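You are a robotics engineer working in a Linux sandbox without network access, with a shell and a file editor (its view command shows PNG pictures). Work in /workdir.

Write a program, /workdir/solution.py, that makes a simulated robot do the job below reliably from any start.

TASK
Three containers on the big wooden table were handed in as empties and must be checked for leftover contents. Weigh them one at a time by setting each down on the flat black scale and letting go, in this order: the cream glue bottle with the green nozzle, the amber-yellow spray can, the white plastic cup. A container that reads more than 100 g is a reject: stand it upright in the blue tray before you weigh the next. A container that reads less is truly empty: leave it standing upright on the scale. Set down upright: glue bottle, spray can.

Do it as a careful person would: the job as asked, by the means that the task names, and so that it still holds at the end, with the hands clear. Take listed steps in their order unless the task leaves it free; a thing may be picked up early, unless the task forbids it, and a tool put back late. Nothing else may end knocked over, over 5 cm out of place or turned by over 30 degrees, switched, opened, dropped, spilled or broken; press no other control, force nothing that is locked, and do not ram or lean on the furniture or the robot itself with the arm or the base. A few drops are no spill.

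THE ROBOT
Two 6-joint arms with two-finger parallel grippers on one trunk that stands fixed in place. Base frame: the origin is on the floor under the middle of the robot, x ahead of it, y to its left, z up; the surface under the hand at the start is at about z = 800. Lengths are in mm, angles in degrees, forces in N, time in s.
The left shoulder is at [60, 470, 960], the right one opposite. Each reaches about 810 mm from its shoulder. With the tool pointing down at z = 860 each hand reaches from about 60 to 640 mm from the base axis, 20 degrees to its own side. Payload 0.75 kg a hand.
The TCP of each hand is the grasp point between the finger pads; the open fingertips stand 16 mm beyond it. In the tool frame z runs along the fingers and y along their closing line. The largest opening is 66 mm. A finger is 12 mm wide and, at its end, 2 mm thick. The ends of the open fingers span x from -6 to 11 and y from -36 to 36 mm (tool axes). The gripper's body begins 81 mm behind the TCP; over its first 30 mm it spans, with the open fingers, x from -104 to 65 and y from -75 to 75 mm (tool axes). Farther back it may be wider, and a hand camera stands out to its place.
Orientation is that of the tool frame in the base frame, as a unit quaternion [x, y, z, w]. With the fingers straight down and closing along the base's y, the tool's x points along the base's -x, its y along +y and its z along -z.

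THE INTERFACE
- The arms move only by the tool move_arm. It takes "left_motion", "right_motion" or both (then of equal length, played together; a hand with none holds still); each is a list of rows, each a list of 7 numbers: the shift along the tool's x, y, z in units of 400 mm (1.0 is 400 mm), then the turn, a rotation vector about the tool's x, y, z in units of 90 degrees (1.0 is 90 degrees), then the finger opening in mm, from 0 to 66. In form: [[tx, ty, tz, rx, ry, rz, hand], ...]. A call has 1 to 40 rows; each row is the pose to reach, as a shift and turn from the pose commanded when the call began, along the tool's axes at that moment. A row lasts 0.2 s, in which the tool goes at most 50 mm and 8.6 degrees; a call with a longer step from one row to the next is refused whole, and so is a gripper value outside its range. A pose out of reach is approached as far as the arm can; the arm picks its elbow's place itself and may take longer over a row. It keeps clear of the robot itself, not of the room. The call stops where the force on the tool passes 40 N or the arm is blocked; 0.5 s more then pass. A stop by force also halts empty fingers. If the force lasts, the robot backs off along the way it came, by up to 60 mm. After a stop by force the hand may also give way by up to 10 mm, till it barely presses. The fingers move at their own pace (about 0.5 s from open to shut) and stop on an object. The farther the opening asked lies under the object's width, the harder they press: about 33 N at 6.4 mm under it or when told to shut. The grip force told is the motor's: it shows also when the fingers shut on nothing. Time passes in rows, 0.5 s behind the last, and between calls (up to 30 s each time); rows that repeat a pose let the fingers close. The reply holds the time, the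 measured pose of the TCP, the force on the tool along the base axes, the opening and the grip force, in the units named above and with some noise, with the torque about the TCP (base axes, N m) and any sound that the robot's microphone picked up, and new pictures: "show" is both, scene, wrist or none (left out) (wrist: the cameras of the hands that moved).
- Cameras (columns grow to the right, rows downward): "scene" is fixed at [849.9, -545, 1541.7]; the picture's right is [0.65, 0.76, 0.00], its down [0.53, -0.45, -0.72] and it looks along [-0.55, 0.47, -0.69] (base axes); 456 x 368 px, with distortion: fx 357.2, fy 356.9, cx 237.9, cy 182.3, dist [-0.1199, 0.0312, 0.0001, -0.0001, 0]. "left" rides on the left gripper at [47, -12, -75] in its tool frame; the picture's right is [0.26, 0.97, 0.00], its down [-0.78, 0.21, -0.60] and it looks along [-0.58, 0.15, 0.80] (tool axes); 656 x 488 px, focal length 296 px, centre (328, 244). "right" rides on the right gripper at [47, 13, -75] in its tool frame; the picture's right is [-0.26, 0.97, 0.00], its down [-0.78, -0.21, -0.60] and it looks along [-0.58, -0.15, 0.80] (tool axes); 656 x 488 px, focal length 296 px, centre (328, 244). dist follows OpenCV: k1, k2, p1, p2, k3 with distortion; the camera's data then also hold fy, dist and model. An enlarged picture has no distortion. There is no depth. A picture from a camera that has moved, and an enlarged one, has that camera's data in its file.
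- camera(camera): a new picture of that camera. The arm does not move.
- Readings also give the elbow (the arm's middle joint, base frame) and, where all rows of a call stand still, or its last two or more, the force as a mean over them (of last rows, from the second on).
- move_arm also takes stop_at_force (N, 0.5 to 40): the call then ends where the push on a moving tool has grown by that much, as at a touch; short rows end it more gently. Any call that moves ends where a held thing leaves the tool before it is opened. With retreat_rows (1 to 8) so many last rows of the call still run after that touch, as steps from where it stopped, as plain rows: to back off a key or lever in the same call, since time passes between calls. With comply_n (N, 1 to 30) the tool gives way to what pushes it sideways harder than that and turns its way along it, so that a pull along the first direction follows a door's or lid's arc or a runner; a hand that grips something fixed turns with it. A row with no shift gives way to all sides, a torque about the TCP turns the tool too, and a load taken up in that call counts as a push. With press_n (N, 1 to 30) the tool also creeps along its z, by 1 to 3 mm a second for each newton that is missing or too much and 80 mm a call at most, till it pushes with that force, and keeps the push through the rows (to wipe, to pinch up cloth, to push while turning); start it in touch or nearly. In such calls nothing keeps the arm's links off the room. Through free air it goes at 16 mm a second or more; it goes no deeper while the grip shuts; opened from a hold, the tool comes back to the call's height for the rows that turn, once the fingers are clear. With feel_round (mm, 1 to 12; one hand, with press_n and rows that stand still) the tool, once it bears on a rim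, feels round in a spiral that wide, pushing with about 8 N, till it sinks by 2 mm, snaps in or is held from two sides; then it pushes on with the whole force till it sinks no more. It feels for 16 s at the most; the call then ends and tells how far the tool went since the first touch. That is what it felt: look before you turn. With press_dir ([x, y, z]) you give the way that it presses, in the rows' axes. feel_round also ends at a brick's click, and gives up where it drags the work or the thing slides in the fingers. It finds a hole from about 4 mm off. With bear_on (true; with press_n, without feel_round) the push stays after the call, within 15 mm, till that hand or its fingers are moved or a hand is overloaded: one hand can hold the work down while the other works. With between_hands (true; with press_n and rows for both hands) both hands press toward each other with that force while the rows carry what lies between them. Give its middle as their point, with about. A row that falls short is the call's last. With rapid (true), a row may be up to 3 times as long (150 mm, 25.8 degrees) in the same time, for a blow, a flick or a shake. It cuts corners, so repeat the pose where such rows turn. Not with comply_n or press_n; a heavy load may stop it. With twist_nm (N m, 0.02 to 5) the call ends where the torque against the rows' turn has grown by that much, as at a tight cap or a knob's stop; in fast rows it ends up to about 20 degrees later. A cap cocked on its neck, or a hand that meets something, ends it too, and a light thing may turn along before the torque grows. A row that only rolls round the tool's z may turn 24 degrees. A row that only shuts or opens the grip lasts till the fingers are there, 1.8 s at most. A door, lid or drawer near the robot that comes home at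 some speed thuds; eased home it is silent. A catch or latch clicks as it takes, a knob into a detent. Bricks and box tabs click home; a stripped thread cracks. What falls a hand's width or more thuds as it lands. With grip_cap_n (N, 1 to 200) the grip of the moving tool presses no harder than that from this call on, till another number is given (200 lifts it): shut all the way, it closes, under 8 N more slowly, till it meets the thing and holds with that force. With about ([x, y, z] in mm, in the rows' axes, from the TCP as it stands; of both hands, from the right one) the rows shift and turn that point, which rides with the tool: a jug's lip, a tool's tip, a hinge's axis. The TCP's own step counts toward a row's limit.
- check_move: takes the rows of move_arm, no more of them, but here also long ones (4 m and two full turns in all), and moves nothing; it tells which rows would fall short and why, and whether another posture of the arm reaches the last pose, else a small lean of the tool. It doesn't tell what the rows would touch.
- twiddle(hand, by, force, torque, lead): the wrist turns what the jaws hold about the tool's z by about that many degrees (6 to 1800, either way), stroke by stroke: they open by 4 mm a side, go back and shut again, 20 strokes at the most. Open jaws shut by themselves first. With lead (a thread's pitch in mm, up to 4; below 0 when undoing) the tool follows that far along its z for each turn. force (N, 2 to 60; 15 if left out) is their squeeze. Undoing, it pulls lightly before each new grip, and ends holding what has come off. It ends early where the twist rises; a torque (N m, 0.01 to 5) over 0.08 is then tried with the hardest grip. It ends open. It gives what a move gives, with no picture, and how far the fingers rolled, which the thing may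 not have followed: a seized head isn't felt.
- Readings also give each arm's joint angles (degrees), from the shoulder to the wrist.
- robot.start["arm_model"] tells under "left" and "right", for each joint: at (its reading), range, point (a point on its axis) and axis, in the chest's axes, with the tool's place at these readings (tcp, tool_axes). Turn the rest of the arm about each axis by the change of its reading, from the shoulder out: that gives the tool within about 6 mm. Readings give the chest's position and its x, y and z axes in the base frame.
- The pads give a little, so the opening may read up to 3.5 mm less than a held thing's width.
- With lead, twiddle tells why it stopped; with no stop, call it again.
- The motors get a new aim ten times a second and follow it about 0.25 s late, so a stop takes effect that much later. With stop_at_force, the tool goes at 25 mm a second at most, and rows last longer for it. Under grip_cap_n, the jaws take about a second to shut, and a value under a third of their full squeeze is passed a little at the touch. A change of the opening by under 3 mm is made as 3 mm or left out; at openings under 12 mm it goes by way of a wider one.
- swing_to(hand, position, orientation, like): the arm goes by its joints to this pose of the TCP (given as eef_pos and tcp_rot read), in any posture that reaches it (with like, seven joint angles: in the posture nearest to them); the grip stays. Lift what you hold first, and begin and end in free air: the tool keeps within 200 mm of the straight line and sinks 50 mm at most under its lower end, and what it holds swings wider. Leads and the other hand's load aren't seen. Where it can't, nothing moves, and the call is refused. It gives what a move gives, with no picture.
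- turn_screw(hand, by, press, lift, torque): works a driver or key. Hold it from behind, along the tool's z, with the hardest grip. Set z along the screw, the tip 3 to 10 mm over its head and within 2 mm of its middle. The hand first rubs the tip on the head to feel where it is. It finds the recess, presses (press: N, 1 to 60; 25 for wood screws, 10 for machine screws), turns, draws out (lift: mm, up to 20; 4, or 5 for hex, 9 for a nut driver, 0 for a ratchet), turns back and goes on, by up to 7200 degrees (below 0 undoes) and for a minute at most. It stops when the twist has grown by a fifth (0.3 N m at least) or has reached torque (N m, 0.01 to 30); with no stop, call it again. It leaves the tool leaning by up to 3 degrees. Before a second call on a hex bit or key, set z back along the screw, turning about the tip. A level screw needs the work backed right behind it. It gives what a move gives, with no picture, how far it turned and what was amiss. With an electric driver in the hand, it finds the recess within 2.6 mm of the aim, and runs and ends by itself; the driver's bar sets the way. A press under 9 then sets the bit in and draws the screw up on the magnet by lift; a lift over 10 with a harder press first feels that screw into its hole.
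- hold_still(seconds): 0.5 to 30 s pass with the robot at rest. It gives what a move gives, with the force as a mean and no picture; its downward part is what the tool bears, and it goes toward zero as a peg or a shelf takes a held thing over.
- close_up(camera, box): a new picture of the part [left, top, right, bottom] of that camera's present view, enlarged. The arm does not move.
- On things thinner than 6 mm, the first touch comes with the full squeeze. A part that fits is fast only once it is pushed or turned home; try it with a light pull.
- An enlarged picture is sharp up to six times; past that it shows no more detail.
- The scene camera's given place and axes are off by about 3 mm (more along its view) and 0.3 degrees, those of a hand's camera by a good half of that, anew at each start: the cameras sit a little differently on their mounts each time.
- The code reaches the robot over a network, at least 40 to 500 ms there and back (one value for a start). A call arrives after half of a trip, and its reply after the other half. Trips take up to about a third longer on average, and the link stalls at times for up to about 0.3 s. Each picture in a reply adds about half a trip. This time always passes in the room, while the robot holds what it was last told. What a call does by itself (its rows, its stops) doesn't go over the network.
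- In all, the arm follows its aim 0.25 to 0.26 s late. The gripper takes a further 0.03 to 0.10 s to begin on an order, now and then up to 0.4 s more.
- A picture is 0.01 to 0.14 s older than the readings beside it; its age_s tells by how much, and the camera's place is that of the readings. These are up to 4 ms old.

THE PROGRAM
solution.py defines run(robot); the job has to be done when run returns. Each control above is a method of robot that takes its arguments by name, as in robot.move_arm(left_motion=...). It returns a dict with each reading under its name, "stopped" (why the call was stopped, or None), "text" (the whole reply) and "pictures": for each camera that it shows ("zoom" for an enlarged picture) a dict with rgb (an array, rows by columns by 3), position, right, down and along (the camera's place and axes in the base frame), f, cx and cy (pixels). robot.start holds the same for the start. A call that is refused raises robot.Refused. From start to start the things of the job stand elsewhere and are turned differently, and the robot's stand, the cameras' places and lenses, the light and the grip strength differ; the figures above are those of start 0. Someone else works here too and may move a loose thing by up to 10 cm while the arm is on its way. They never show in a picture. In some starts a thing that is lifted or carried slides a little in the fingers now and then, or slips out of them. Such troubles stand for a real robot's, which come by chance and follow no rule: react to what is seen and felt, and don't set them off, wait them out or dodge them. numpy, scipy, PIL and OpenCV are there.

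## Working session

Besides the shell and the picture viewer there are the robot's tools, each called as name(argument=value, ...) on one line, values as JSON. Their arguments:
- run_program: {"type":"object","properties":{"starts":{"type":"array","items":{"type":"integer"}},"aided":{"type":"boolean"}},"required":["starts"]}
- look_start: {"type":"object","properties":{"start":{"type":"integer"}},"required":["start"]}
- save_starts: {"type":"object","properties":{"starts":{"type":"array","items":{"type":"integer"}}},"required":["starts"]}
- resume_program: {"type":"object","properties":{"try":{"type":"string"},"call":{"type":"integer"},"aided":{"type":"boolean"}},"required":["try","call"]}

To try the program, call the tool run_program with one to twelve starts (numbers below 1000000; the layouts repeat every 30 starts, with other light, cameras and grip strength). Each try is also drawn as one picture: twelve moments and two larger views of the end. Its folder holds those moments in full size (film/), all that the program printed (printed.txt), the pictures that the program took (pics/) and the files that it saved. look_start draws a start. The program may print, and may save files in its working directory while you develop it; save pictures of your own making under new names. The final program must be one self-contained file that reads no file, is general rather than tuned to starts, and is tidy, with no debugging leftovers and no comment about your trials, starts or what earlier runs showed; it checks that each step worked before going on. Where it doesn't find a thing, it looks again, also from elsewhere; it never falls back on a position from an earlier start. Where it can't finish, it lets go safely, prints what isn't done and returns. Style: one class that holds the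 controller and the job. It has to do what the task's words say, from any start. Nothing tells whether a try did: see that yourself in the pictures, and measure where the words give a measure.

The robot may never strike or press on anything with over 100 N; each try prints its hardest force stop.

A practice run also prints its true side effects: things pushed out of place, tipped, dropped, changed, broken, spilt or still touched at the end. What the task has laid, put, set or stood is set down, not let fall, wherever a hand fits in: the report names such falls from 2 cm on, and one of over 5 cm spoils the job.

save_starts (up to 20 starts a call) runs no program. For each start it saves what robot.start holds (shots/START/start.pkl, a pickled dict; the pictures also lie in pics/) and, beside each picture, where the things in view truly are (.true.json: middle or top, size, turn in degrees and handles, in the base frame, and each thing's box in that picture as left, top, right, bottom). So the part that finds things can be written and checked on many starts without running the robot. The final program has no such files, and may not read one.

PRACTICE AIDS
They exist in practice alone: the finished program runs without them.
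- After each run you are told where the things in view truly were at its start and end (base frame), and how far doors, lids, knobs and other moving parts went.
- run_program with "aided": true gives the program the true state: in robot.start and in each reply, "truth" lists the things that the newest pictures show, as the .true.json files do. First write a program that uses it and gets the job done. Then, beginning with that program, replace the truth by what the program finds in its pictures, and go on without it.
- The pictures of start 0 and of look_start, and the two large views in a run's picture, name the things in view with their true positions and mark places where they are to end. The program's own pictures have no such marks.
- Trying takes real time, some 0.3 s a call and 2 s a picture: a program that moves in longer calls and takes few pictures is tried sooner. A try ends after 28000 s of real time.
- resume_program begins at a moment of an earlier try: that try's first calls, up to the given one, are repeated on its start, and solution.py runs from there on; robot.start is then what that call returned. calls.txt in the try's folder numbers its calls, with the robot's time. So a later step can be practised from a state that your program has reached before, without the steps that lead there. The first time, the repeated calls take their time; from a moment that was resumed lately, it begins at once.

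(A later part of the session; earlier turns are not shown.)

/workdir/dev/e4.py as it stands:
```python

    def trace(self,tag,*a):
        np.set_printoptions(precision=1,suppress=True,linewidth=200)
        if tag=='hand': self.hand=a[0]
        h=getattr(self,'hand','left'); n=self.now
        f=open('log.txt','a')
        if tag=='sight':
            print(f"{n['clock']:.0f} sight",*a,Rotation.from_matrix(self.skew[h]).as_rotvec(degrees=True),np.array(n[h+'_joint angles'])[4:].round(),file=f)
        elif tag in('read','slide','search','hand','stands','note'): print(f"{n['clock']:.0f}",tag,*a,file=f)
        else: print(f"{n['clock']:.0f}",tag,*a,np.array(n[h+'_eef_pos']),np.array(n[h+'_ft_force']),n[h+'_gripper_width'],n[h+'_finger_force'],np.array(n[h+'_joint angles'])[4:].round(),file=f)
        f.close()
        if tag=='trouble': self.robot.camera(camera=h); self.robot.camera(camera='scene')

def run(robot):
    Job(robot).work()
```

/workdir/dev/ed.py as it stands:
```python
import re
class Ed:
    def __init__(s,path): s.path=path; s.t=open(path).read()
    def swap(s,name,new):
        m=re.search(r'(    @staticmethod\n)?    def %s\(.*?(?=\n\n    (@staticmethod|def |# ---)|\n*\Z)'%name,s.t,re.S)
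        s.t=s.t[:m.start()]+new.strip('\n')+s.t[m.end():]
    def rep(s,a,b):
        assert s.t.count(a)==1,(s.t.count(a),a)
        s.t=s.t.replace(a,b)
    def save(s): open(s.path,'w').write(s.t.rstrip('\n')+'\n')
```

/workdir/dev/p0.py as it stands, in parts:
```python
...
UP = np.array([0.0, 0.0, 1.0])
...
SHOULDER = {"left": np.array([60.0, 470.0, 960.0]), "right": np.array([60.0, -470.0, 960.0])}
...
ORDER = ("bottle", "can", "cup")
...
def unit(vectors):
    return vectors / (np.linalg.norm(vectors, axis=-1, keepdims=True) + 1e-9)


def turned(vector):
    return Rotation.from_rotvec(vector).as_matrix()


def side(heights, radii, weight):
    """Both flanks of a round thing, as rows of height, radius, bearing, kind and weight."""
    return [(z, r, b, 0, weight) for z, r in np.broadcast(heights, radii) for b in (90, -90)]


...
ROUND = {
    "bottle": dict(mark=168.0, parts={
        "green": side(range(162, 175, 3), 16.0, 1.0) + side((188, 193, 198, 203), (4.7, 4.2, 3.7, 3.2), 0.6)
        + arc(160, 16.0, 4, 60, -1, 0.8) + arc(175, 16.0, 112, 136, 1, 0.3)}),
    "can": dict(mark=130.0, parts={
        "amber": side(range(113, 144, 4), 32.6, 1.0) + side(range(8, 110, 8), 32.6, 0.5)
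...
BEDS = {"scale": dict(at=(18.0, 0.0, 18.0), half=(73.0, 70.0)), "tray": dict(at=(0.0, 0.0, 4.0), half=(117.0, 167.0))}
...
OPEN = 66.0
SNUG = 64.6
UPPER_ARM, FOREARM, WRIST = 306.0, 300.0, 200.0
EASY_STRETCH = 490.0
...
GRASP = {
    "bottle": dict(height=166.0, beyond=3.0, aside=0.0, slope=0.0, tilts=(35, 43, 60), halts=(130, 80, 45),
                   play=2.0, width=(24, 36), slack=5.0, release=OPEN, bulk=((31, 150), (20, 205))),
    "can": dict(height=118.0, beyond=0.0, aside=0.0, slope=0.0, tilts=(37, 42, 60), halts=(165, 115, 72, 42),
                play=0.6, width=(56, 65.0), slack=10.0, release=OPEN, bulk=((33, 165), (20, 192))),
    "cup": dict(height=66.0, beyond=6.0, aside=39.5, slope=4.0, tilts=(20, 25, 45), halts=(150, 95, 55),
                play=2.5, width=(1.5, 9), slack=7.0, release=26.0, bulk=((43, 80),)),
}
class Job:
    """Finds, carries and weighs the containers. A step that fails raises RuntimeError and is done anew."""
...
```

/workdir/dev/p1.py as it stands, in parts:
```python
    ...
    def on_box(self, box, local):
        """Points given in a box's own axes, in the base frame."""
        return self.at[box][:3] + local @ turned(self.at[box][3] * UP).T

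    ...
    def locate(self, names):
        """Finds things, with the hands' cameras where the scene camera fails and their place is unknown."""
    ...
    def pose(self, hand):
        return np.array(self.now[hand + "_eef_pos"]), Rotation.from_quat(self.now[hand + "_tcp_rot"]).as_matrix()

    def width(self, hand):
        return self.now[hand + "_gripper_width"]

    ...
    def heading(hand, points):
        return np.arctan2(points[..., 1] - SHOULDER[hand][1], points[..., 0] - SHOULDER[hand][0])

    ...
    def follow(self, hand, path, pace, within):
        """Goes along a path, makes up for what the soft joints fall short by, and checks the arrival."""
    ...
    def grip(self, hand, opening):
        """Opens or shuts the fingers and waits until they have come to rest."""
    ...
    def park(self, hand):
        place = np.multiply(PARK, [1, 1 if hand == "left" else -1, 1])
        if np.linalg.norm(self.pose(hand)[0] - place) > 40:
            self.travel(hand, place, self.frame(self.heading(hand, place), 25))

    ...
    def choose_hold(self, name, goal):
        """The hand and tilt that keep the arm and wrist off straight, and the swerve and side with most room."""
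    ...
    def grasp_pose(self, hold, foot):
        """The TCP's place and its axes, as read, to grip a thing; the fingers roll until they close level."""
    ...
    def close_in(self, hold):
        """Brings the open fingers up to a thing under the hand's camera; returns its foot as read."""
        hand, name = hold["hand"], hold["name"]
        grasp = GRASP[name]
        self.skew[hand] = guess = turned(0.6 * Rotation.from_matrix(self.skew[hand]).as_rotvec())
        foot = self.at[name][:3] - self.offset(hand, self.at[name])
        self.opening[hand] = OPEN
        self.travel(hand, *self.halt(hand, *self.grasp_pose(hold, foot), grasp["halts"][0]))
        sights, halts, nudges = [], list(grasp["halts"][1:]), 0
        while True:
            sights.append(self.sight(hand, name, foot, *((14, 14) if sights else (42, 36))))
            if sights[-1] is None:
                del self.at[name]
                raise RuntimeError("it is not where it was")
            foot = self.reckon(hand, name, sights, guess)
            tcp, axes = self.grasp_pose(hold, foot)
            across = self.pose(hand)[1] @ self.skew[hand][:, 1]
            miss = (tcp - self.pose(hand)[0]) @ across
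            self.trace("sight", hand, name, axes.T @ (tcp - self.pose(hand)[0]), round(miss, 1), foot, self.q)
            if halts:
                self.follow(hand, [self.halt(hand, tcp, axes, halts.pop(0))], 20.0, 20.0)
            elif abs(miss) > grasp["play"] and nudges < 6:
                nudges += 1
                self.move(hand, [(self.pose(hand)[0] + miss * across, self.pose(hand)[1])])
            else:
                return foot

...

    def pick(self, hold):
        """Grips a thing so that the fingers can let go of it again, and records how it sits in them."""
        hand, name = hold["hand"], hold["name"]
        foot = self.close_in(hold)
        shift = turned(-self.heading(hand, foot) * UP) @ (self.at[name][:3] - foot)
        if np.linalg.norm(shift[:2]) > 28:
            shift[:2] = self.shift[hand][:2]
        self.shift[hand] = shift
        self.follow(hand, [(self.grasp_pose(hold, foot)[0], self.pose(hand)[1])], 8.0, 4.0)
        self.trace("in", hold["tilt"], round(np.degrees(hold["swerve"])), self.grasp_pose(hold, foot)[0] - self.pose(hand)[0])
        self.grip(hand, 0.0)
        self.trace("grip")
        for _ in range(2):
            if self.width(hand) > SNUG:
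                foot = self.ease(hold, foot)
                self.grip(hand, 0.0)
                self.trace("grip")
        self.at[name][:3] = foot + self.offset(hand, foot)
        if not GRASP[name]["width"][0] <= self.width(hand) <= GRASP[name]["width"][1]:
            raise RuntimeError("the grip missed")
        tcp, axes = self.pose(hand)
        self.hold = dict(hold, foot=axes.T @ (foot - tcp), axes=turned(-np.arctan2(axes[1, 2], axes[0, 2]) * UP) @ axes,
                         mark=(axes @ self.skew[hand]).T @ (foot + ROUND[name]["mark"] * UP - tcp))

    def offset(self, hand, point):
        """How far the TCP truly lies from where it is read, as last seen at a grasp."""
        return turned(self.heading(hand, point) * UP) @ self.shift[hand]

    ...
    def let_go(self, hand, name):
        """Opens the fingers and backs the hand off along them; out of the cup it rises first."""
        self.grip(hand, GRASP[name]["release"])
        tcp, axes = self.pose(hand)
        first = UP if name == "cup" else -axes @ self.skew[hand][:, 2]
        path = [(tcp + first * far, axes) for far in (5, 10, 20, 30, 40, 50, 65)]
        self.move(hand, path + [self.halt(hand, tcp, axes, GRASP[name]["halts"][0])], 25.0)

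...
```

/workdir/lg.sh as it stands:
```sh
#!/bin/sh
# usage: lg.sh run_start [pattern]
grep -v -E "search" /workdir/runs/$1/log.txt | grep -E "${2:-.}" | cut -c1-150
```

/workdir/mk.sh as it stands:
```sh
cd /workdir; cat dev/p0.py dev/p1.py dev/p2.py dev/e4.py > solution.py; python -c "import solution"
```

run_program(starts=[24,6,10,2,8,14,17,20])

```text
start 24: the program ran to its end; ended at 218 s after 147 calls; force stops 0; side effects: none; picture: runs/014_start24/film.png
truly, at the start (base frame, mm): glue bottle middle [369.0, 291.0, 902.0], turned -28.0 degrees; parts scale pan top [518.0, 75.0, 818.0], turned -90.0 degrees; picking tray top [450.0, -250.0, 804.0], turned -90.0 degrees; lacquer spray can middle [544.0, 222.0, 888.0], turned 179.0 degrees; mixing cup middle [348.0, 10.0, 840.0], turned -90.0 degrees; lacquer spray can nozzle middle [544.0, 222.0, 985.0], slid to -0.0 (shut 0.0, open 5.0); parts scale tare button middle [414.0, 20.0, 819.0], slid to -0.0 (shut 0.0, open 2.0); parts scale middle [500.0, 75.0, 809.0], turned -90.0 degrees; picking tray middle [450.0, -250.0, 825.0], turned -90.0 degrees
truly, at the end (base frame, mm): glue bottle middle [499.0, -329.0, 906.0], turned -97.0 degrees; picking tray top [450.0, -250.0, 804.0], turned -90.0 degrees; lacquer spray can middle [386.0, -251.0, 892.0], turned 131.0 degrees; mixing cup middle [500.0, 73.0, 858.0], turned -73.0 degrees; lacquer spray can nozzle middle [386.0, -251.0, 989.0], slid to -0.0 (shut 0.0, open 5.0); picking tray middle [450.0, -250.0, 825.0], turned -90.0 degrees
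truly, parts that move: lacquer spray can nozzle slides from 0 (shut) to 5 (open) mm: -0 at the start, -0 to -0 on the way, -0 at the end; parts scale tare button slides from 0 (shut) to 2 (open) mm: -0 at the start, -0 to -0 on the way, -0 at the end; cordless driver direction switch slides from 0 (shut) to 12 (open) mm: 0 at the start, 0 to 0 on the way, 0 at the end; doweled stile left dowel slides from 0 (shut) to 14 (open) mm: 0 at the start, 0 to 0 on the way, 0 at the end; cordless driver switch slides from 0 (shut) to 12 (open) mm: 0 at the start, 0 to 0 on the way, 0 at the end
bottle: 420 g
can: 390 g
cup: 25 g

start 6: the program ran to its end; ended at 294 s after 228 calls; force stops 0; side effects: none; picture: runs/014_start6/film.png
truly, at the start (base frame, mm): glue bottle middle [368.0, 219.0, 902.0], turned 57.0 degrees; parts scale pan top [468.0, 75.0, 818.0], turned -90.0 degrees; picking tray top [345.0, -283.0, 804.0], turned 92.0 degrees; lacquer spray can middle [523.0, 310.0, 888.0], turned 178.0 degrees; mixing cup middle [298.0, 10.0, 840.0], turned -90.0 degrees; parts scale tare button middle [364.0, 20.0, 819.0], slid to -0.0 (shut 0.0, open 2.0); picking tray middle [345.0, -283.0, 825.0], turned 92.0 degrees; parts scale middle [450.0, 75.0, 809.0], turned -90.0 degrees; lacquer spray can nozzle middle [523.0, 310.0, 985.0], slid to -0.0 (shut 0.0, open 5.0); poplar keystone middle [600.0, -150.0, 815.0], turned -85.0 degrees; rough poplar panel middle [620.0, -360.0, 809.0], turned -88.0 degrees
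truly, at the end (base frame, mm): glue bottle middle [398.0, -371.0, 906.0], turned -3.0 degrees; parts scale pan top [468.0, 75.0, 818.0], turned -90.0 degrees; picking tray top [345.0, -283.0, 804.0], turned 92.0 degrees; lacquer spray can middle [325.0, -274.0, 892.0], turned 164.0 degrees; mixing cup middle [454.0, 69.0, 858.0], turned -60.0 degrees; lacquer spray can nozzle middle [325.0, -274.0, 989.0], slid to -0.0 (shut 0.0, open 5.0); picking tray middle [345.0, -283.0, 825.0], turned 92.0 degrees; parts scale tare button middle [364.0, 20.0, 819.0], slid to -0.0 (shut 0.0, open 2.0); parts scale middle [450.0, 75.0, 809.0], turned -90.0 degrees
truly, parts that move: parts scale tare button slides from 0 (shut) to 2 (open) mm: -0 at the start, -0 to -0 on the way, -0 at the end; lacquer spray can nozzle slides from 0 (shut) to 5 (open) mm: -0 at the start, -0 to -0 on the way, -0 at the end; doweled stile left dowel slides from 0 (shut) to 14 (open) mm: 0 at the start, 0 to 0 on the way, 0 at the end; cordless driver switch slides from 0 (shut) to 12 (open) mm: 0 at the start, 0 to 0 on the way, 0 at the end; cordless driver direction switch slides from 0 (shut) to 12 (open) mm: 0 at the start, 0 to 0 on the way, 0 at the end
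bottle: 420 g
can: it moved away between the fingers
can: the left hand fell short by 14 mm
can: 390 g
cup: 25 g

start 10: the program ran to its end; ended at 303 s after 165 calls; force stops 0; side effects: none; picture: runs/014_start10/film.png
truly, at the start (base frame, mm): glue bottle middle [431.0, 209.0, 902.0], turned 56.0 degrees; parts scale pan top [518.0, 25.0, 818.0], turned -90.0 degrees; picking tray top [409.0, -380.0, 804.0], turned -101.0 degrees; lacquer spray can middle [538.0, 255.0, 888.0], turned 108.0 degrees; mixing cup middle [348.0, -40.0, 840.0], turned -90.0 degrees; lacquer spray can nozzle middle [538.0, 255.0, 985.0], slid to -0.0 (shut 0.0, open 5.0); parts scale tare button middle [414.0, -30.0, 819.0], slid to -0.0 (shut 0.0, open 2.0); picking tray middle [409.0, -380.0, 825.0], turned -101.0 degrees; parts scale middle [500.0, 25.0, 809.0], turned -90.0 degrees; poplar keystone middle [650.0, -200.0, 815.0], turned -85.0 degrees; rough poplar panel middle [670.0, -410.0, 809.0], turned -88.0 degrees
truly, at the end (base frame, mm): glue bottle middle [439.0, -478.0, 906.0], turned -19.0 degrees; parts scale pan top [518.0, 25.0, 818.0], turned -90.0 degrees; picking tray top [409.0, -380.0, 804.0], turned -101.0 degrees; lacquer spray can middle [391.0, -369.0, 892.0], turned 28.0 degrees; mixing cup middle [500.0, 26.0, 858.0], turned -76.0 degrees; lacquer spray can nozzle middle [391.0, -369.0, 989.0], slid to -0.0 (shut 0.0, open 5.0); picking tray middle [409.0, -380.0, 825.0], turned -101.0 degrees
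truly, parts that move: lacquer spray can nozzle slides from 0 (shut) to 5 (open) mm: -0 at the start, -0 to -0 on the way, -0 at the end; parts scale tare button slides from 0 (shut) to 2 (open) mm: -0 at the start, -0 to -0 on the way, -0 at the end; cordless driver switch slides from 0 (shut) to 12 (open) mm: 0 at the start, 0 to 0 on the way, 0 at the end; doweled stile left dowel slides from 0 (shut) to 14 (open) mm: 0 at the start, 0 to 0 on the way, 0 at the end; doweled stile right dowel slides from 0 (shut) to 14 (open) mm: 0 at the start, 0 to 0 on the way, 0 at the end; cordless driver direction switch slides from 0 (shut) to 12 (open) mm: 0 at the start, 0 to 0 on the way, 0 at the end
bottle: 420 g
can: 390 g
cup: 25 g

start 2: the program ran to its end; ended at 311 s after 242 calls; force stops 0; side effects: none; picture: runs/014_start2/film.png
truly, at the start (base frame, mm): glue bottle middle [338.0, 130.0, 902.0], turned -168.0 degrees; parts scale pan top [468.0, -25.0, 818.0], turned -90.0 degrees; picking tray top [354.0, -395.0, 804.0], turned 83.0 degrees; lacquer spray can middle [380.0, 243.0, 888.0], turned -132.0 degrees; mixing cup middle [298.0, -90.0, 840.0], turned -90.0 degrees; lacquer spray can nozzle middle [380.0, 243.0, 985.0], slid to -0.0 (shut 0.0, open 5.0); parts scale tare button middle [364.0, -80.0, 819.0], slid to -0.0 (shut 0.0, open 2.0); picking tray middle [354.0, -395.0, 825.0], turned 83.0 degrees; parts scale middle [450.0, -25.0, 809.0], turned -90.0 degrees; poplar keystone middle [600.0, -250.0, 815.0], turned -85.0 degrees; rough poplar panel middle [620.0, -460.0, 809.0], turned -88.0 degrees; walnut test board middle [730.0, -260.0, 811.0], turned -87.0 degrees
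truly, at the end (base frame, mm): glue bottle middle [383.0, -485.0, 906.0], turned 115.0 degrees; parts scale pan top [468.0, -25.0, 818.0], turned -90.0 degrees; picking tray top [354.0, -395.0, 804.0], turned 83.0 degrees; lacquer spray can middle [353.0, -340.0, 892.0], turned -133.0 degrees; mixing cup middle [459.0, -9.0, 858.0], turned -93.0 degrees; lacquer spray can nozzle middle [353.0, -340.0, 989.0], slid to -0.0 (shut 0.0, open 5.0); picking tray middle [354.0, -395.0, 825.0], turned 83.0 degrees; parts scale tare button middle [364.0, -80.0, 819.0], slid to -0.0 (shut 0.0, open 2.0)
truly, parts that move: lacquer spray can nozzle slides from 0 (shut) to 5 (open) mm: -0 at the start, -0 to -0 on the way, -0 at the end; parts scale tare button slides from 0 (shut) to 2 (open) mm: -0 at the start, -0 to -0 on the way, -0 at the end; cordless driver switch slides from 0 (shut) to 12 (open) mm: 0 at the start, 0 to 0 on the way, 0 at the end; cordless driver direction switch slides from 0 (shut) to 12 (open) mm: 0 at the start, 0 to 0 on the way, 0 at the end; doweled stile left dowel slides from 0 (shut) to 14 (open) mm: 0 at the start, 0 to 0 on the way, 0 at the end
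bottle: 420 g
can: it moved away between the fingers
can: out of reach
can: 390 g
cup: 25 g

start 8: the program ran to its end; ended at 519 s after 304 calls; force stops 0; side effects: none; picture: runs/014_start8/film.png
truly, at the start (base frame, mm): glue bottle middle [362.0, 210.0, 902.0], turned 27.0 degrees; parts scale pan top [468.0, -25.0, 818.0], turned -90.0 degrees; picking tray top [385.0, -408.0, 804.0], turned -82.0 degrees; lacquer spray can middle [501.0, 203.0, 888.0], turned 102.0 degrees; mixing cup middle [298.0, -90.0, 840.0], turned -90.0 degrees; lacquer spray can nozzle middle [501.0, 203.0, 985.0], slid to -0.0 (shut 0.0, open 5.0); parts scale tare button middle [364.0, -80.0, 819.0], slid to -0.0 (shut 0.0, open 2.0); parts scale middle [450.0, -25.0, 809.0], turned -90.0 degrees; picking tray middle [385.0, -408.0, 825.0], turned -82.0 degrees; poplar keystone middle [600.0, -250.0, 815.0], turned -85.0 degrees
truly, at the end (base frame, mm): glue bottle middle [361.0, -508.0, 906.0], turned -45.0 degrees; parts scale pan top [468.0, -25.0, 818.0], turned -90.0 degrees; picking tray top [385.0, -408.0, 804.0], turned -82.0 degrees; lacquer spray can middle [404.0, -345.0, 892.0], turned 21.0 degrees; mixing cup middle [463.0, -16.0, 858.0], turned -41.0 degrees; lacquer spray can nozzle middle [404.0, -345.0, 989.0], slid to -0.0 (shut 0.0, open 5.0); picking tray middle [385.0, -408.0, 825.0], turned -82.0 degrees; parts scale tare button middle [364.0, -80.0, 819.0], slid to -0.0 (shut 0.0, open 2.0)
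truly, parts that move: lacquer spray can nozzle slides from 0 (shut) to 5 (open) mm: -0 at the start, -0 to 5 on the way, -0 at the end; parts scale tare button slides from 0 (shut) to 2 (open) mm: -0 at the start, -0 to -0 on the way, -0 at the end; cordless driver direction switch slides from 0 (shut) to 12 (open) mm: 0 at the start, 0 to 0 on the way, 0 at the end; cordless driver switch slides from 0 (shut) to 12 (open) mm: 0 at the start, 0 to 0 on the way, 0 at the end
bottle: 420 g
can: the grip missed
can: it slid in the fingers
can: 690 g
can: it moved away between the fingers
can: the right hand fell short by 41 mm
can: it moved away between the fingers
cup: 25 g

start 14: the program ran to its end; ended at 293 s after 164 calls; force stops 0; side effects: none; picture: runs/014_start14/film.png
truly, at the start (base frame, mm): glue bottle middle [358.0, 259.0, 902.0], turned 71.0 degrees; parts scale pan top [468.0, 75.0, 818.0], turned -90.0 degrees; picking tray top [386.0, -271.0, 804.0], turned -99.0 degrees; lacquer spray can middle [443.0, 383.0, 888.0], turned 169.0 degrees; mixing cup middle [298.0, 10.0, 840.0], turned -90.0 degrees; parts scale tare button middle [364.0, 20.0, 819.0], slid to -0.0 (shut 0.0, open 2.0); lacquer spray can nozzle middle [443.0, 383.0, 985.0], slid to -0.0 (shut 0.0, open 5.0); picking tray middle [386.0, -271.0, 825.0], turned -99.0 degrees; parts scale middle [450.0, 75.0, 809.0], turned -90.0 degrees; poplar keystone middle [600.0, -150.0, 815.0], turned -85.0 degrees; rough poplar panel middle [620.0, -360.0, 809.0], turned -88.0 degrees
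truly, at the end (base frame, mm): glue bottle middle [403.0, -364.0, 906.0], turned 1.0 degrees; parts scale pan top [468.0, 75.0, 818.0], turned -90.0 degrees; picking tray top [386.0, -271.0, 804.0], turned -99.0 degrees; lacquer spray can middle [411.0, -187.0, 892.0], turned 110.0 degrees; mixing cup middle [452.0, 69.0, 858.0], turned -63.0 degrees; lacquer spray can nozzle middle [411.0, -187.0, 989.0], slid to -0.0 (shut 0.0, open 5.0); picking tray middle [386.0, -271.0, 825.0], turned -99.0 degrees; parts scale tare button middle [364.0, 20.0, 819.0], slid to -0.0 (shut 0.0, open 2.0); parts scale middle [450.0, 75.0, 809.0], turned -90.0 degrees
truly, parts that move: parts scale tare button slides from 0 (shut) to 2 (open) mm: -0 at the start, -0 to -0 on the way, -0 at the end; lacquer spray can nozzle slides from 0 (shut) to 5 (open) mm: -0 at the start, -0 to -0 on the way, -0 at the end; cordless driver switch slides from 0 (shut) to 12 (open) mm: 0 at the start, 0 to 0 on the way, 0 at the end; doweled stile left dowel slides from 0 (shut) to 14 (open) mm: 0 at the start, 0 to 0 on the way, 0 at the end
bottle: 420 g
can: 390 g
cup: 25 g

start 17: the program ran to its end; ended at 353 s after 245 calls; force stops 0; side effects: none; picture: runs/014_start17/film.png
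truly, at the start (base frame, mm): glue bottle middle [366.0, 151.0, 902.0], turned -99.0 degrees; parts scale pan top [468.0, -25.0, 818.0], turned -90.0 degrees; picking tray top [371.0, -424.0, 804.0], turned 74.0 degrees; lacquer spray can middle [493.0, 213.0, 888.0], turned -132.0 degrees; mixing cup middle [298.0, -90.0, 840.0], turned -90.0 degrees; lacquer spray can nozzle middle [493.0, 213.0, 985.0], slid to -0.0 (shut 0.0, open 5.0); parts scale tare button middle [364.0, -80.0, 819.0], slid to -0.0 (shut 0.0, open 2.0); parts scale middle [450.0, -25.0, 809.0], turned -90.0 degrees; picking tray middle [371.0, -424.0, 825.0], turned 74.0 degrees; poplar keystone middle [600.0, -250.0, 815.0], turned -85.0 degrees; rough poplar panel middle [620.0, -460.0, 809.0], turned -88.0 degrees; walnut test board middle [730.0, -260.0, 811.0], turned -87.0 degrees
truly, at the end (base frame, mm): glue bottle middle [361.0, -522.0, 906.0], turned -168.0 degrees; parts scale pan top [468.0, -25.0, 818.0], turned -90.0 degrees; picking tray top [371.0, -424.0, 804.0], turned 74.0 degrees; lacquer spray can middle [395.0, -364.0, 892.0], turned -175.0 degrees; mixing cup middle [466.0, -22.0, 858.0], turned -91.0 degrees; lacquer spray can nozzle middle [395.0, -364.0, 989.0], slid to -0.0 (shut 0.0, open 5.0); picking tray middle [371.0, -424.0, 825.0], turned 74.0 degrees; parts scale tare button middle [364.0, -80.0, 819.0], slid to -0.0 (shut 0.0, open 2.0)
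truly, parts that move: lacquer spray can nozzle slides from 0 (shut) to 5 (open) mm: -0 at the start, -0 to -0 on the way, -0 at the end; parts scale tare button slides from 0 (shut) to 2 (open) mm: -0 at the start, -0 to -0 on the way, -0 at the end; cordless driver switch slides from 0 (shut) to 12 (open) mm: 0 at the start, 0 to 0 on the way, 0 at the end; cordless driver direction switch slides from 0 (shut) to 12 (open) mm: 0 at the start, 0 to 0 on the way, 0 at the end; cordless driver bit turns from 0 (shut) to 360 (open) degrees: 0 at the start, 0 to 0 on the way, 0 at the end; orbital sander pad turns from 0 (shut) to 360 (open) degrees: 0 at the start, 0 to 0 on the way, 0 at the end; orbital sander switch slides from 0 (shut) to 12 (open) mm: -0 at the start, -0 to -0 on the way, -0 at the end
bottle: 420 g
can: 390 g
can: it slid in the fingers
can: stopped in row 11 (right hand): the held thing left the tool; the commanded pose is now the measured one
cup: the grip missed
cup: 25 g

start 20: the program ran to its end; ended at 246 s after 181 calls; force stops 0; side effects: none; picture: runs/014_start20/film.png
truly, at the start (base frame, mm): glue bottle middle [391.0, 280.0, 902.0], turned 86.0 degrees; parts scale pan top [468.0, 25.0, 818.0], turned -90.0 degrees; picking tray top [361.0, -325.0, 804.0], turned 84.0 degrees; lacquer spray can middle [494.0, 222.0, 888.0], turned -168.0 degrees; mixing cup middle [298.0, -40.0, 840.0], turned -90.0 degrees; lacquer spray can nozzle middle [494.0, 222.0, 985.0], slid to -0.0 (shut 0.0, open 5.0); parts scale tare button middle [364.0, -30.0, 819.0], slid to -0.0 (shut 0.0, open 2.0); parts scale middle [450.0, 25.0, 809.0], turned -90.0 degrees; picking tray middle [361.0, -325.0, 825.0], turned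 84.0 degrees; poplar keystone middle [600.0, -200.0, 815.0], turned -85.0 degrees
truly, at the end (base frame, mm): glue bottle middle [372.0, -415.0, 906.0], turned 24.0 degrees; parts scale pan top [468.0, 25.0, 818.0], turned -90.0 degrees; picking tray top [361.0, -325.0, 804.0], turned 84.0 degrees; lacquer spray can middle [383.0, -242.0, 892.0], turned 131.0 degrees; mixing cup middle [464.0, 21.0, 858.0], turned -57.0 degrees; lacquer spray can nozzle middle [383.0, -242.0, 989.0], slid to -0.0 (shut 0.0, open 5.0); picking tray middle [361.0, -325.0, 825.0], turned 84.0 degrees; parts scale tare button middle [364.0, -30.0, 819.0], slid to -0.0 (shut 0.0, open 2.0)
truly, parts that move: lacquer spray can nozzle slides from 0 (shut) to 5 (open) mm: -0 at the start, -0 to -0 on the way, -0 at the end; parts scale tare button slides from 0 (shut) to 2 (open) mm: -0 at the start, -0 to -0 on the way, -0 at the end; cordless driver direction switch slides from 0 (shut) to 12 (open) mm: 0 at the start, 0 to 0 on the way, 0 at the end; cordless driver switch slides from 0 (shut) to 12 (open) mm: 0 at the start, 0 to 0 on the way, 0 at the end; doweled stile left dowel slides from 0 (shut) to 14 (open) mm: 0 at the start, 0 to 0 on the way, 0 at the end
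bottle: 420 g
can: 390 g
cup: it slid in the fingers
cup: 25 g
```

```bash
cd /workdir && ./lg.sh 014_start8 | awk '/can/{f=1} f' | grep -v -E "^[0-9]+ (sight|hand)" | cut -c1-165 | head -48
```

```text
131 in 44 0 [-0.1 -1.6 -1.9] [496.6 193.1 923.5] [-10.2   6.8   3.7] 65.9 0.8 [  3.  12. -12.]
135 grip [497.5 192.6 922.1] [-9.9  6.9  2.7] 65.1 29.0 [  2.  12. -12.]
143 ease [ 7.1 -1.9  2.8] [   5.2   -1.2 -108. ] 0.66 [498.4 190.8 914.4] [-8.8  4.8  9.2] 65.9 0.4 [-49.  18.  54.]
146 grip [502.5 189.5 910.7] [-3.8  2.1  8.6] 65.5 29.8 [-48.  18.  53.]
153 ease [ 8.1 -0.1  2.1] [  6.7   0.9 -93.5] 0.57 [505.  188.6 902.1] [ 6.1 -3.2 12.2] 65.9 0.2 [-58.  31.  75.]
162 grip [512.5 193.  895.9] [ 2.1 -1.2  1.2] 65.5 28.5 [-57.  31.  74.]
162 trouble the grip missed [512.5 193.  895.9] [ 2.1 -1.2  1.2] 65.5 28.5 [-57.  31.  74.]
186 in 43 0 [-0.7 -0.6  0.1] [488.6 201.3 922.1] [-9.5  7.3  2.6] 65.9 0.0 [ 0. 12. -9.]
189 grip [489.5 199.6 922.1] [-9.5  8.1  1.7] 64.4 30.4 [-0. 12. -8.]
195 slide can 0.64 [  1.5  -0.6 -47.2]
195 trouble it slid in the fingers [491.  198.4 972. ] [ 6.2 -3.1 -5.2] 63.2 29.8 [-4. 21. -3.]
229 in 44 0 [ 0.8  0.2 -1. ] [495.4 191.6 922.6] [-10.6   8.    3. ] 65.9 0.0 [-1. 11. -8.]
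232 grip [496.4 189.8 922.4] [-11.1   7.4   0.5] 63.6 29.6 [-1. 11. -8.]
237 slide can 0.69 [-2.2 -0.9  1.6]
243 carried [ 6.4  0.4 53.5] [449.5 -29.  993.8] [-13.5  16.5  -7.1] 63.6 30.2 [-2. 31. -8.]
243 slide can 0.73 [-0.8 -1.2 -4.2]
253 down [ 0.2 -6.1  4.9] [446.7 -34.8 945.3] [ 2.3 -4.1  5.7] 63.6 30.1 [ 1. 25. -9.]
259 stands 0.61
263 read scene 690 0.86
263 read scene 690 0.86
286 in 39 0 [ 1.4 -0.2  0.3] [458.2 -33.8 932. ] [ -9.4 -12.1   1.9] 65.9 0.0 [-1. 28.  2.]
289 grip [459.5 -32.7 932.7] [ -8.5 -12.3   0. ] 65.1 29.8 [-2. 28.  3.]
295 trouble it moved away between the fingers [460.7 -34.8 923.6] [ -9.9 -16.6  -0.1] 65.9 0.0 [-25.  31.  37.]
325 in 40 0 [ 0.5 -0.   6.2] [457.2 -30.8 926.7] [8.1 8.5 1. ] 65.9 0.0 [ 0. 28.  1.]
328 grip [456.8 -30.9 926.5] [9.3 9.2 0.7] 65.1 30.2 [-0. 27.  1.]
339 ease [9.  8.3 1.3] [   8.3    6.7 -103.1] 0.48 [458.4 -29.2 919.3] [ 5.6  5.5 14.9] 65.9 0.0 [-25.  30.  37.]
351 grip [467.2 -21.8 916. ] [ 7.4  9.7 -2.6] 65.1 28.1 [-24.  31.  36.]
367 trouble the right hand fell short by 41 mm [461.6 -29.7 866.5] [2.6 4.  7. ] 65.9 0.0 [-36.  40.  61.]
392 in 43 0 [-1.5 -1.9 -0.3] [483.3 -17.8 932.6] [-13.2 -14.5   1.1] 65.9 0.1 [ 0. 26.  1.]
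396 grip [484.  -17.4 932.8] [ -9.  -10.9   1.9] 65.1 30.3 [-0. 26.  1.]
401 trouble it moved away between the fingers [486.8 -18.9 924.6] [-11.1 -17.5  -0.6] 65.9 0.0 [-28.  29.  40.]
432 in 43 0 [-1.2 -0.6  3.4] [482.4 -15.3 928.6] [1.8 2.6 4.6] 65.9 0.0 [-1. 25.  2.]
435 grip [481.6 -15.9 923.6] [1.9 1.5 6.8] 64.4 30.0 [-1. 25.  2.]
440 slide can 0.6 [ 9.5 10.1  0.4]
448 carried [ 6.   6.6 98.9] [ 396.4 -359.9 1008.3] [13.9  4.6 -2.6] 62.8 29.4 [-29.  29.  45.]
448 slide can 0.41 [18.7 -0.2  0.9]
458 down [4.3 1.1 7.4] [ 396.5 -358.8  917. ] [-0.1  1.7  7.8] 62.8 29.5 [-69.  17.  86.]
466 stands 0.57
483 in 44 0 [0.3 1.8 0.3] [326.2 -86.5 865.2] [-6.9 14.2  3.3] 65.9 0.0 [ 16.  14. -24.]
487 grip [325.5 -89.1 866.2] [-6.4  9.2  3.1] 7.4 30.1 [ 16.  15. -24.]
492 slide cup 0.31 None
496 carried [-1.6 -5.7 56.7] [478.4 -10.7 940.7] [-12.8  13.   -1.1] 3.9 30.2 [ 10.  23. -15.]
496 slide cup 0.36 None
505 down [ 4.1 -5.5  6.1] [484.6 -11.8 890.2] [-2.6  3.7 10.3] 3.9 29.5 [ 10.  19. -16.]
511 stands 0.86
516 read scene 25 0.95
516 read scene 25 0.95
```

```bash
cd /workdir && for s in 6 2 10 14 17 20 24; do echo == $s; ./lg.sh 014_start$s | grep -B1 -A2 -E " (ease|trouble)" | grep -v -E "^[0-9]+ (sight|hand)|^--" | cut -c1-150; done
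```

```text
== 6
104 grip [525.7 314.1 917.3] [-10.5   5.1   1.6] 65.4 28.2 [-2. 15.  3.]
110 ease [ 3.1 -0.7  2.4] [   1.7   -0.1 -105.6] 0.7 [527.7 313.  907.8] [-5.3  2.   9.4] 65.9 0.0 [-43.  20.  57.]
113 grip [527.8 312.8 906.4] [-10.7   3.5   6.8] 65.5 27.3 [-43.  20.  57.]
121 trouble it moved away between the fingers [529.3 313.6 894. ] [ 6.7 -2.5 -6.5] 65.9 0.1 [-53.  32.  82.]
143 grip [523.4 308.7 914.5] [-7.1  2.3  4.6] 65.4 27.5 [ 0. 14.  0.]
152 trouble the left hand fell short by 14 mm [520.3 311.4 891.5] [ 2.5 -3.   5.3] 65.9 0.1 [-42.  19.  57.]
== 2
109 grip [384.  248.5 915.1] [-9.7  4.9  1.1] 65.4 21.3 [-0.  9.  1.]
118 ease [ 2.2 -4.7  4. ] [   2.7   -1.5 -103.3] 0.52 [385.5 246.1 905.9] [ 6.7 -3.1 20.8] 66.1 0.2 [-57.  17.  74.]
125 grip [387.4 245.6 896.3] [-2.6  2.7 -0.3] 65.4 20.6 [-56.  17.  73.]
133 trouble it moved away between the fingers [389.7 243.4 887.3] [ 0.9  3.5 16.8] 66.1 1.0 [-60.  30.  94.]
157 grip [385.7 239.5 917.3] [-10.1   6.1   1.5] 65.4 21.1 [ 2.  8. -1.]
161 trouble out of reach [387.4 240.6 917.7] [-5.3  4.8  0.9] 66.0 0.0 [-12.   8.  14.]
187 grip [388.8 237.9 917.1] [-6.1  4.9  0.1] 65.3 21.1 [-4.  7.  6.]
196 ease [ 3.  -3.2  4.2] [   1.3   -1.4 -107.2] 0.55 [390.3 236.5 910.2] [ 7.4  2.  22.4] 66.1 0.5 [-66.  17.  84.]
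204 grip [392.6 235.3 911.9] [ 1.8 -3.  -1.8] 64.2 21.7 [-65.  17.  82.]
207 slide can 0.46 [-2.9  1.4 -0.7]
== 10
136 grip [540.5 253.8 920.8] [-11.9   4.5   0.1] 65.4 21.1 [ 1. 12. -4.]
141 ease [ 2.  -0.6  0.8] [  -0.8   -0.  -107.7] 0.69 [540.5 254.  911.3] [-12.2   8.9   2.8] 65.9 0.0 [-47.  18.  58.]
147 grip [541.  253.6 911.7] [-4.3  3.7  2.2] 63.6 21.1 [-48.  19.  59.]
152 slide can 0.66 [ 3.9  1.4 -0.5]
== 14
195 grip [443.4  42.9 935.7] [-6.9 -7.4  2.6] 65.1 32.5 [ 0. 23.  4.]
200 ease [4.2 0.2 0.5] [   1.2    0.1 -107.4] 0.41 [446.3  41.5 926.1] [ -8.7 -17.3   1.1] 66.0 0.2 [-32.  28.  46.]
205 grip [447.2  42.8 925.9] [ -6.1 -11.1   2.1] 63.9 33.4 [-31.  28.  46.]
210 slide can 0.49 [-0.3  0.8  0.7]
== 17
166 slide can 0.58 [  8.7   9.5 -27.1]
166 trouble it slid in the fingers [459.8 -39.5 988.4] [  3.7   5.8 -11.6] 64.2 33.0 [ 0. 37. -0.]
204 grip [487.3  -8.5 933.1] [-4.  -3.3  5.2] 65.4 32.4 [-0. 22.  2.]
212 ease [11.5  7.6  1.1] [  10.5    6.9 -103.4] 0.5 [487.9  -8.4 921.5] [-10.1 -14.7  -2.3] 66.1 0.0 [-32.  27.  44.]
217 grip [499.1  -0.5 923.5] [-12.4 -14.3   1.1] 63.5 32.8 [-30.  28.  41.]
222 slide can 0.44 [1.1 2.2 1.3]
226 trouble stopped in row 11 (right hand): the held thing left the tool; the commanded pose is now the measured one [ 504.2  -98.5 1003. ] [-0.5  0.3
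301 grip [ 301.5 -114.9  893. ] [-5.6  9.7  2.8] 0.0 26.2 [ 10.  22. -12.]
301 trouble the grip missed [ 301.5 -114.9  893. ] [-5.6  9.7  2.8] 0.0 26.2 [ 10.  22. -12.]
== 20
99 grip [497.6 222.3 917.7] [-6.6  5.1  3.5] 64.7 33.1 [-2. 14.  1.]
104 ease [0.7 0.2 1.7] [  -0.5    0.3 -107.7] 0.66 [498.1 223.8 909.2] [-10.1   9.    2.1] 66.0 0.0 [-42.  20.  55.]
107 grip [498.9 223.6 909.2] [-4.5  2.8  4.5] 64.1 33.0 [-43.  20.  56.]
110 slide can 0.58 [ 0.5 -1.3  0.6]
189 slide cup 0.58 [  6.3  -9.1 -19.8]
189 trouble it slid in the fingers [338.5 -23.3 911.3] [-0.5  1.2 -9.3] 3.3 32.6 [ 8. 23. -6.]
== 24
```

```bash
cd /workdir && python - <<'EOF'
import sys; sys.path.insert(0,'dev')
from ed import Ed
e=Ed('dev/p0.py')
e.rep('halts=(130, 80, 45),\n                   play','halts=(130, 80, 45),\n                   dip=0.0, play')
e.rep('halts=(165, 115, 72, 42),\n                play','halts=(165, 115, 75, 50),\n                dip=0.85, play')
e.rep('halts=(150, 95, 55),\n                play','halts=(150, 95, 55),\n                dip=0.0, play')
e.rep('width=(56, 65.0)','width=(56, 64.6)')
e.rep('SNUG = 64.6\n','')
e.save()
e=Ed('dev/p1.py')
e.swap('ease','@@@'); e.rep('@@@\n\n','')
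e.swap('halt','''
    def halt(self, hand, tcp, axes, back, dip=0.0):
        """The pose this far back along the fingers, less dip times that in height; the wrist keeps off the shoulder."""
        ahead = unit((tcp - SHOULDER[hand]) * [1, 1, 0])
        position = tcp - back * (axes @ self.skew[hand][:, 2] + dip * UP)
        short = 55 - (position - WRIST * axes[:, 2] - SHOULDER[hand]) @ ahead
        return position + np.clip(short, 0, 0.4 * back) * ahead, axes
''')
e.rep('''                self.follow(hand, [self.halt(hand, tcp, axes, halts.pop(0))], 20.0, 20.0)
''','''                back = halts.pop(0)
                self.follow(hand, [self.halt(hand, tcp, axes, back, 0 if halts else grasp["dip"])], 20.0,
                            20.0 if halts else 8.0)
''')
e.swap('pick','''
    def pick(self, hold):
        """Grips a thing and records how it sits in the fingers. Where it fills them, they try from a new side."""
        hand, name = hold["hand"], hold["name"]
        least, most = GRASP[name]["width"]
        for twist in np.radians([0, 15, 23, 8]) * np.sign(hold["swerve"] or SHOULDER[hand][1]):
            trial = dict(hold, swerve=hold["swerve"] + twist)
            foot = self.close_in(trial)
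            self.follow(hand, [(self.grasp_pose(trial, foot)[0], self.pose(hand)[1])], 8.0, 4.0)
            self.trace("in", hold["tilt"], round(np.degrees(trial["swerve"])), self.grasp_pose(trial, foot)[0] - self.pose(hand)[0])
            self.grip(hand, 0.0)
            self.trace("grip")
            if self.width(hand) <= max(most, OPEN - 1.4):
                break
            self.let_go(hand, name)
        if not least <= self.width(hand) <= most:
            raise RuntimeError("the grip missed")
        shift = turned(-self.heading(hand, foot) * UP) @ (self.at[name][:3] - foot)
        if np.linalg.norm(shift[:2]) > 28:
            shift[:2] = self.shift[hand][:2]
        self.shift[hand] = shift
        self.at[name][:3] = foot + self.offset(hand, foot)
        tcp, axes = self.pose(hand)
        self.hold = dict(hold, foot=axes.T @ (foot - tcp), axes=turned(-np.arctan2(axes[1, 2], axes[0, 2]) * UP) @ axes,
                         mark=(axes @ self.skew[hand]).T @ (foot + ROUND[name]["mark"] * UP - tcp))
''')
e.rep('''        first = UP if name == "cup" else -axes @ self.skew[hand][:, 2]
''','''        first = UP if name == "cup" else -axes @ self.skew[hand][:, 2] - GRASP[name]["dip"] * UP
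''')
e.save()
EOF
cat > dev/e7.py <<'EOF'

def run(robot):
    J=Job(robot); J.locate([*BEDS,*ORDER])
    hold=J.choose_hold('can',J.on_box('scale',BEDS['scale']['at'])); hand=hold['hand']
    J.park('right'); f=open('out.txt','w')
    def tr():
        t=[t for t in robot.camera(camera=hand).get('truth',[]) if t['name']=='lacquer spray can']
        return (t[0]['yaw'],t[0]['centre'],t[0]['tilt']) if t else None
    for k in range(10):
        trial=dict(hold,swerve=np.radians(-9+3.3*k)); a=b=c=None
        try:
            foot=J.close_in(trial); a=tr(); z=J.pose(hand)[0][2]
            J.follow(hand,[(J.grasp_pose(trial,foot)[0],J.pose(hand)[1])],8.0,4.0); b=tr(); z=J.pose(hand)[0][2]-z
            J.grip(hand,0); w=J.width(hand); J.let_go(hand,'can'); c=tr()
            print(k,w,'dz',round(z),a,b,c,file=f)
        except Exception as e:
            print(k,e,a,b,file=f); break
        J.at['can'][:2]=c[1][:2]
    f.close()
EOF
cat dev/p0.py dev/p1.py dev/p2.py dev/e4.py dev/e7.py > solution.py
```

```text
(no output)
```

run_program(starts=[6,7,10,14], aided=true)

```text
start 6: the program ran to its end; ended at 214 s after 196 calls; force stops 0; side effects: none; picture: runs/015_start6/film.png
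truly, at the start (base frame, mm): glue bottle middle [368.0, 219.0, 902.0], turned 57.0 degrees; parts scale pan top [468.0, 75.0, 818.0], turned -90.0 degrees; picking tray top [345.0, -283.0, 804.0], turned 92.0 degrees; lacquer spray can middle [523.0, 310.0, 888.0], turned 178.0 degrees; mixing cup middle [298.0, 10.0, 840.0], turned -90.0 degrees; parts scale tare button middle [364.0, 20.0, 819.0], slid to -0.0 (shut 0.0, open 2.0); picking tray middle [345.0, -283.0, 825.0], turned 92.0 degrees; parts scale middle [450.0, 75.0, 809.0], turned -90.0 degrees; lacquer spray can nozzle middle [523.0, 310.0, 985.0], slid to -0.0 (shut 0.0, open 5.0); poplar keystone middle [600.0, -150.0, 815.0], turned -85.0 degrees; rough poplar panel middle [620.0, -360.0, 809.0], turned -88.0 degrees
truly, at the end (base frame, mm): glue bottle middle [368.0, 219.0, 902.0], turned 57.0 degrees; parts scale pan top [468.0, 75.0, 818.0], turned -90.0 degrees; picking tray top [345.0, -283.0, 804.0], turned 92.0 degrees; lacquer spray can middle [527.0, 325.0, 888.0], turned -148.0 degrees; mixing cup middle [298.0, 10.0, 840.0], turned -90.0 degrees; lacquer spray can nozzle middle [527.0, 325.0, 985.0], slid to -0.0 (shut 0.0, open 5.0); parts scale middle [450.0, 75.0, 809.0], turned -90.0 degrees; picking tray middle [345.0, -283.0, 825.0], turned 92.0 degrees; parts scale tare button middle [364.0, 20.0, 819.0], slid to -0.0 (shut 0.0, open 2.0)
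truly, parts that move: parts scale tare button slides from 0 (shut) to 2 (open) mm: -0 at the start, -0 to -0 on the way, -0 at the end; lacquer spray can nozzle slides from 0 (shut) to 5 (open) mm: -0 at the start, -0 to -0 on the way, -0 at the end

start 7: the program ran to its end; ended at 14 s after 9 calls; force stops 1, the hardest at 40 N; side effects: glue bottle is still touched; picture: runs/015_start7/film.png
truly, at the start (base frame, mm): glue bottle middle [447.0, 314.0, 902.0], turned -111.0 degrees; parts scale pan top [518.0, 75.0, 818.0], turned -90.0 degrees; picking tray top [424.0, -230.0, 804.0], turned -95.0 degrees; lacquer spray can middle [563.0, 293.0, 888.0], turned 73.0 degrees; mixing cup middle [348.0, 10.0, 840.0], turned -90.0 degrees; lacquer spray can nozzle middle [563.0, 293.0, 985.0], slid to -0.0 (shut 0.0, open 5.0); parts scale tare button middle [414.0, 20.0, 819.0], slid to -0.0 (shut 0.0, open 2.0); picking tray middle [424.0, -230.0, 825.0], turned -95.0 degrees; parts scale middle [500.0, 75.0, 809.0], turned -90.0 degrees
truly, at the end (base frame, mm): glue bottle middle [454.0, 312.0, 904.0], turned -111.0 degrees; parts scale pan top [518.0, 75.0, 818.0], turned -90.0 degrees; picking tray top [424.0, -230.0, 804.0], turned -95.0 degrees; lacquer spray can middle [563.0, 293.0, 888.0], turned 73.0 degrees; mixing cup middle [348.0, 10.0, 840.0], turned -90.0 degrees; lacquer spray can nozzle middle [563.0, 293.0, 985.0], slid to -0.0 (shut 0.0, open 5.0); parts scale middle [500.0, 75.0, 809.0], turned -90.0 degrees; parts scale tare button middle [414.0, 20.0, 819.0], slid to -0.0 (shut 0.0, open 2.0); picking tray middle [424.0, -230.0, 825.0], turned -95.0 degrees
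truly, parts that move: lacquer spray can nozzle slides from 0 (shut) to 5 (open) mm: -0 at the start, -0 to -0 on the way, -0 at the end; parts scale tare button slides from 0 (shut) to 2 (open) mm: -0 at the start, -0 to -0 on the way, -0 at the end

start 10: the program ran to its end; ended at 297 s after 198 calls; force stops 1, the hardest at 40 N; side effects: none; picture: runs/015_start10/film.png
truly, at the start (base frame, mm): glue bottle middle [431.0, 209.0, 902.0], turned 56.0 degrees; parts scale pan top [518.0, 25.0, 818.0], turned -90.0 degrees; picking tray top [409.0, -380.0, 804.0], turned -101.0 degrees; lacquer spray can middle [538.0, 255.0, 888.0], turned 108.0 degrees; mixing cup middle [348.0, -40.0, 840.0], turned -90.0 degrees; lacquer spray can nozzle middle [538.0, 255.0, 985.0], slid to -0.0 (shut 0.0, open 5.0); parts scale tare button middle [414.0, -30.0, 819.0], slid to -0.0 (shut 0.0, open 2.0); picking tray middle [409.0, -380.0, 825.0], turned -101.0 degrees; parts scale middle [500.0, 25.0, 809.0], turned -90.0 degrees; poplar keystone middle [650.0, -200.0, 815.0], turned -85.0 degrees; rough poplar panel middle [670.0, -410.0, 809.0], turned -88.0 degrees
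truly, at the end (base frame, mm): glue bottle middle [452.0, 197.0, 906.0], turned 48.0 degrees; parts scale pan top [518.0, 25.0, 818.0], turned -90.0 degrees; picking tray top [409.0, -380.0, 804.0], turned -101.0 degrees; lacquer spray can middle [562.0, 250.0, 888.0], turned 93.0 degrees; mixing cup middle [348.0, -40.0, 840.0], turned -90.0 degrees; lacquer spray can nozzle middle [562.0, 250.0, 985.0], slid to -0.0 (shut 0.0, open 5.0); parts scale middle [500.0, 25.0, 809.0], turned -90.0 degrees; parts scale tare button middle [414.0, -30.0, 819.0], slid to -0.0 (shut 0.0, open 2.0); picking tray middle [409.0, -380.0, 825.0], turned -101.0 degrees
truly, parts that move: lacquer spray can nozzle slides from 0 (shut) to 5 (open) mm: -0 at the start, -0 to -0 on the way, -0 at the end; parts scale tare button slides from 0 (shut) to 2 (open) mm: -0 at the start, -0 to -0 on the way, -0 at the end

start 14: the program ran to its end; ended at 321 s after 217 calls; force stops 0; side effects: none; picture: runs/015_start14/film.png
truly, at the start (base frame, mm): glue bottle middle [358.0, 259.0, 902.0], turned 71.0 degrees; parts scale pan top [468.0, 75.0, 818.0], turned -90.0 degrees; picking tray top [386.0, -271.0, 804.0], turned -99.0 degrees; lacquer spray can middle [443.0, 383.0, 888.0], turned 169.0 degrees; mixing cup middle [298.0, 10.0, 840.0], turned -90.0 degrees; parts scale tare button middle [364.0, 20.0, 819.0], slid to -0.0 (shut 0.0, open 2.0); lacquer spray can nozzle middle [443.0, 383.0, 985.0], slid to -0.0 (shut 0.0, open 5.0); picking tray middle [386.0, -271.0, 825.0], turned -99.0 degrees; parts scale middle [450.0, 75.0, 809.0], turned -90.0 degrees; poplar keystone middle [600.0, -150.0, 815.0], turned -85.0 degrees; rough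 poplar panel middle [620.0, -360.0, 809.0], turned -88.0 degrees
truly, at the end (base frame, mm): glue bottle middle [358.0, 259.0, 902.0], turned 71.0 degrees; parts scale pan top [468.0, 75.0, 818.0], turned -90.0 degrees; picking tray top [386.0, -271.0, 804.0], turned -99.0 degrees; lacquer spray can middle [478.0, 384.0, 888.0], turned -139.0 degrees; mixing cup middle [298.0, 10.0, 840.0], turned -90.0 degrees; lacquer spray can nozzle middle [478.0, 384.0, 985.0], slid to -0.0 (shut 0.0, open 5.0); picking tray middle [386.0, -271.0, 825.0], turned -99.0 degrees; parts scale middle [450.0, 75.0, 809.0], turned -90.0 degrees; parts scale tare button middle [364.0, 20.0, 819.0], slid to -0.0 (shut 0.0, open 2.0)
truly, parts that move: parts scale tare button slides from 0 (shut) to 2 (open) mm: -0 at the start, -0 to -0 on the way, -0 at the end; lacquer spray can nozzle slides from 0 (shut) to 5 (open) mm: -0 at the start, -0 to -0 on the way, -0 at the end
```

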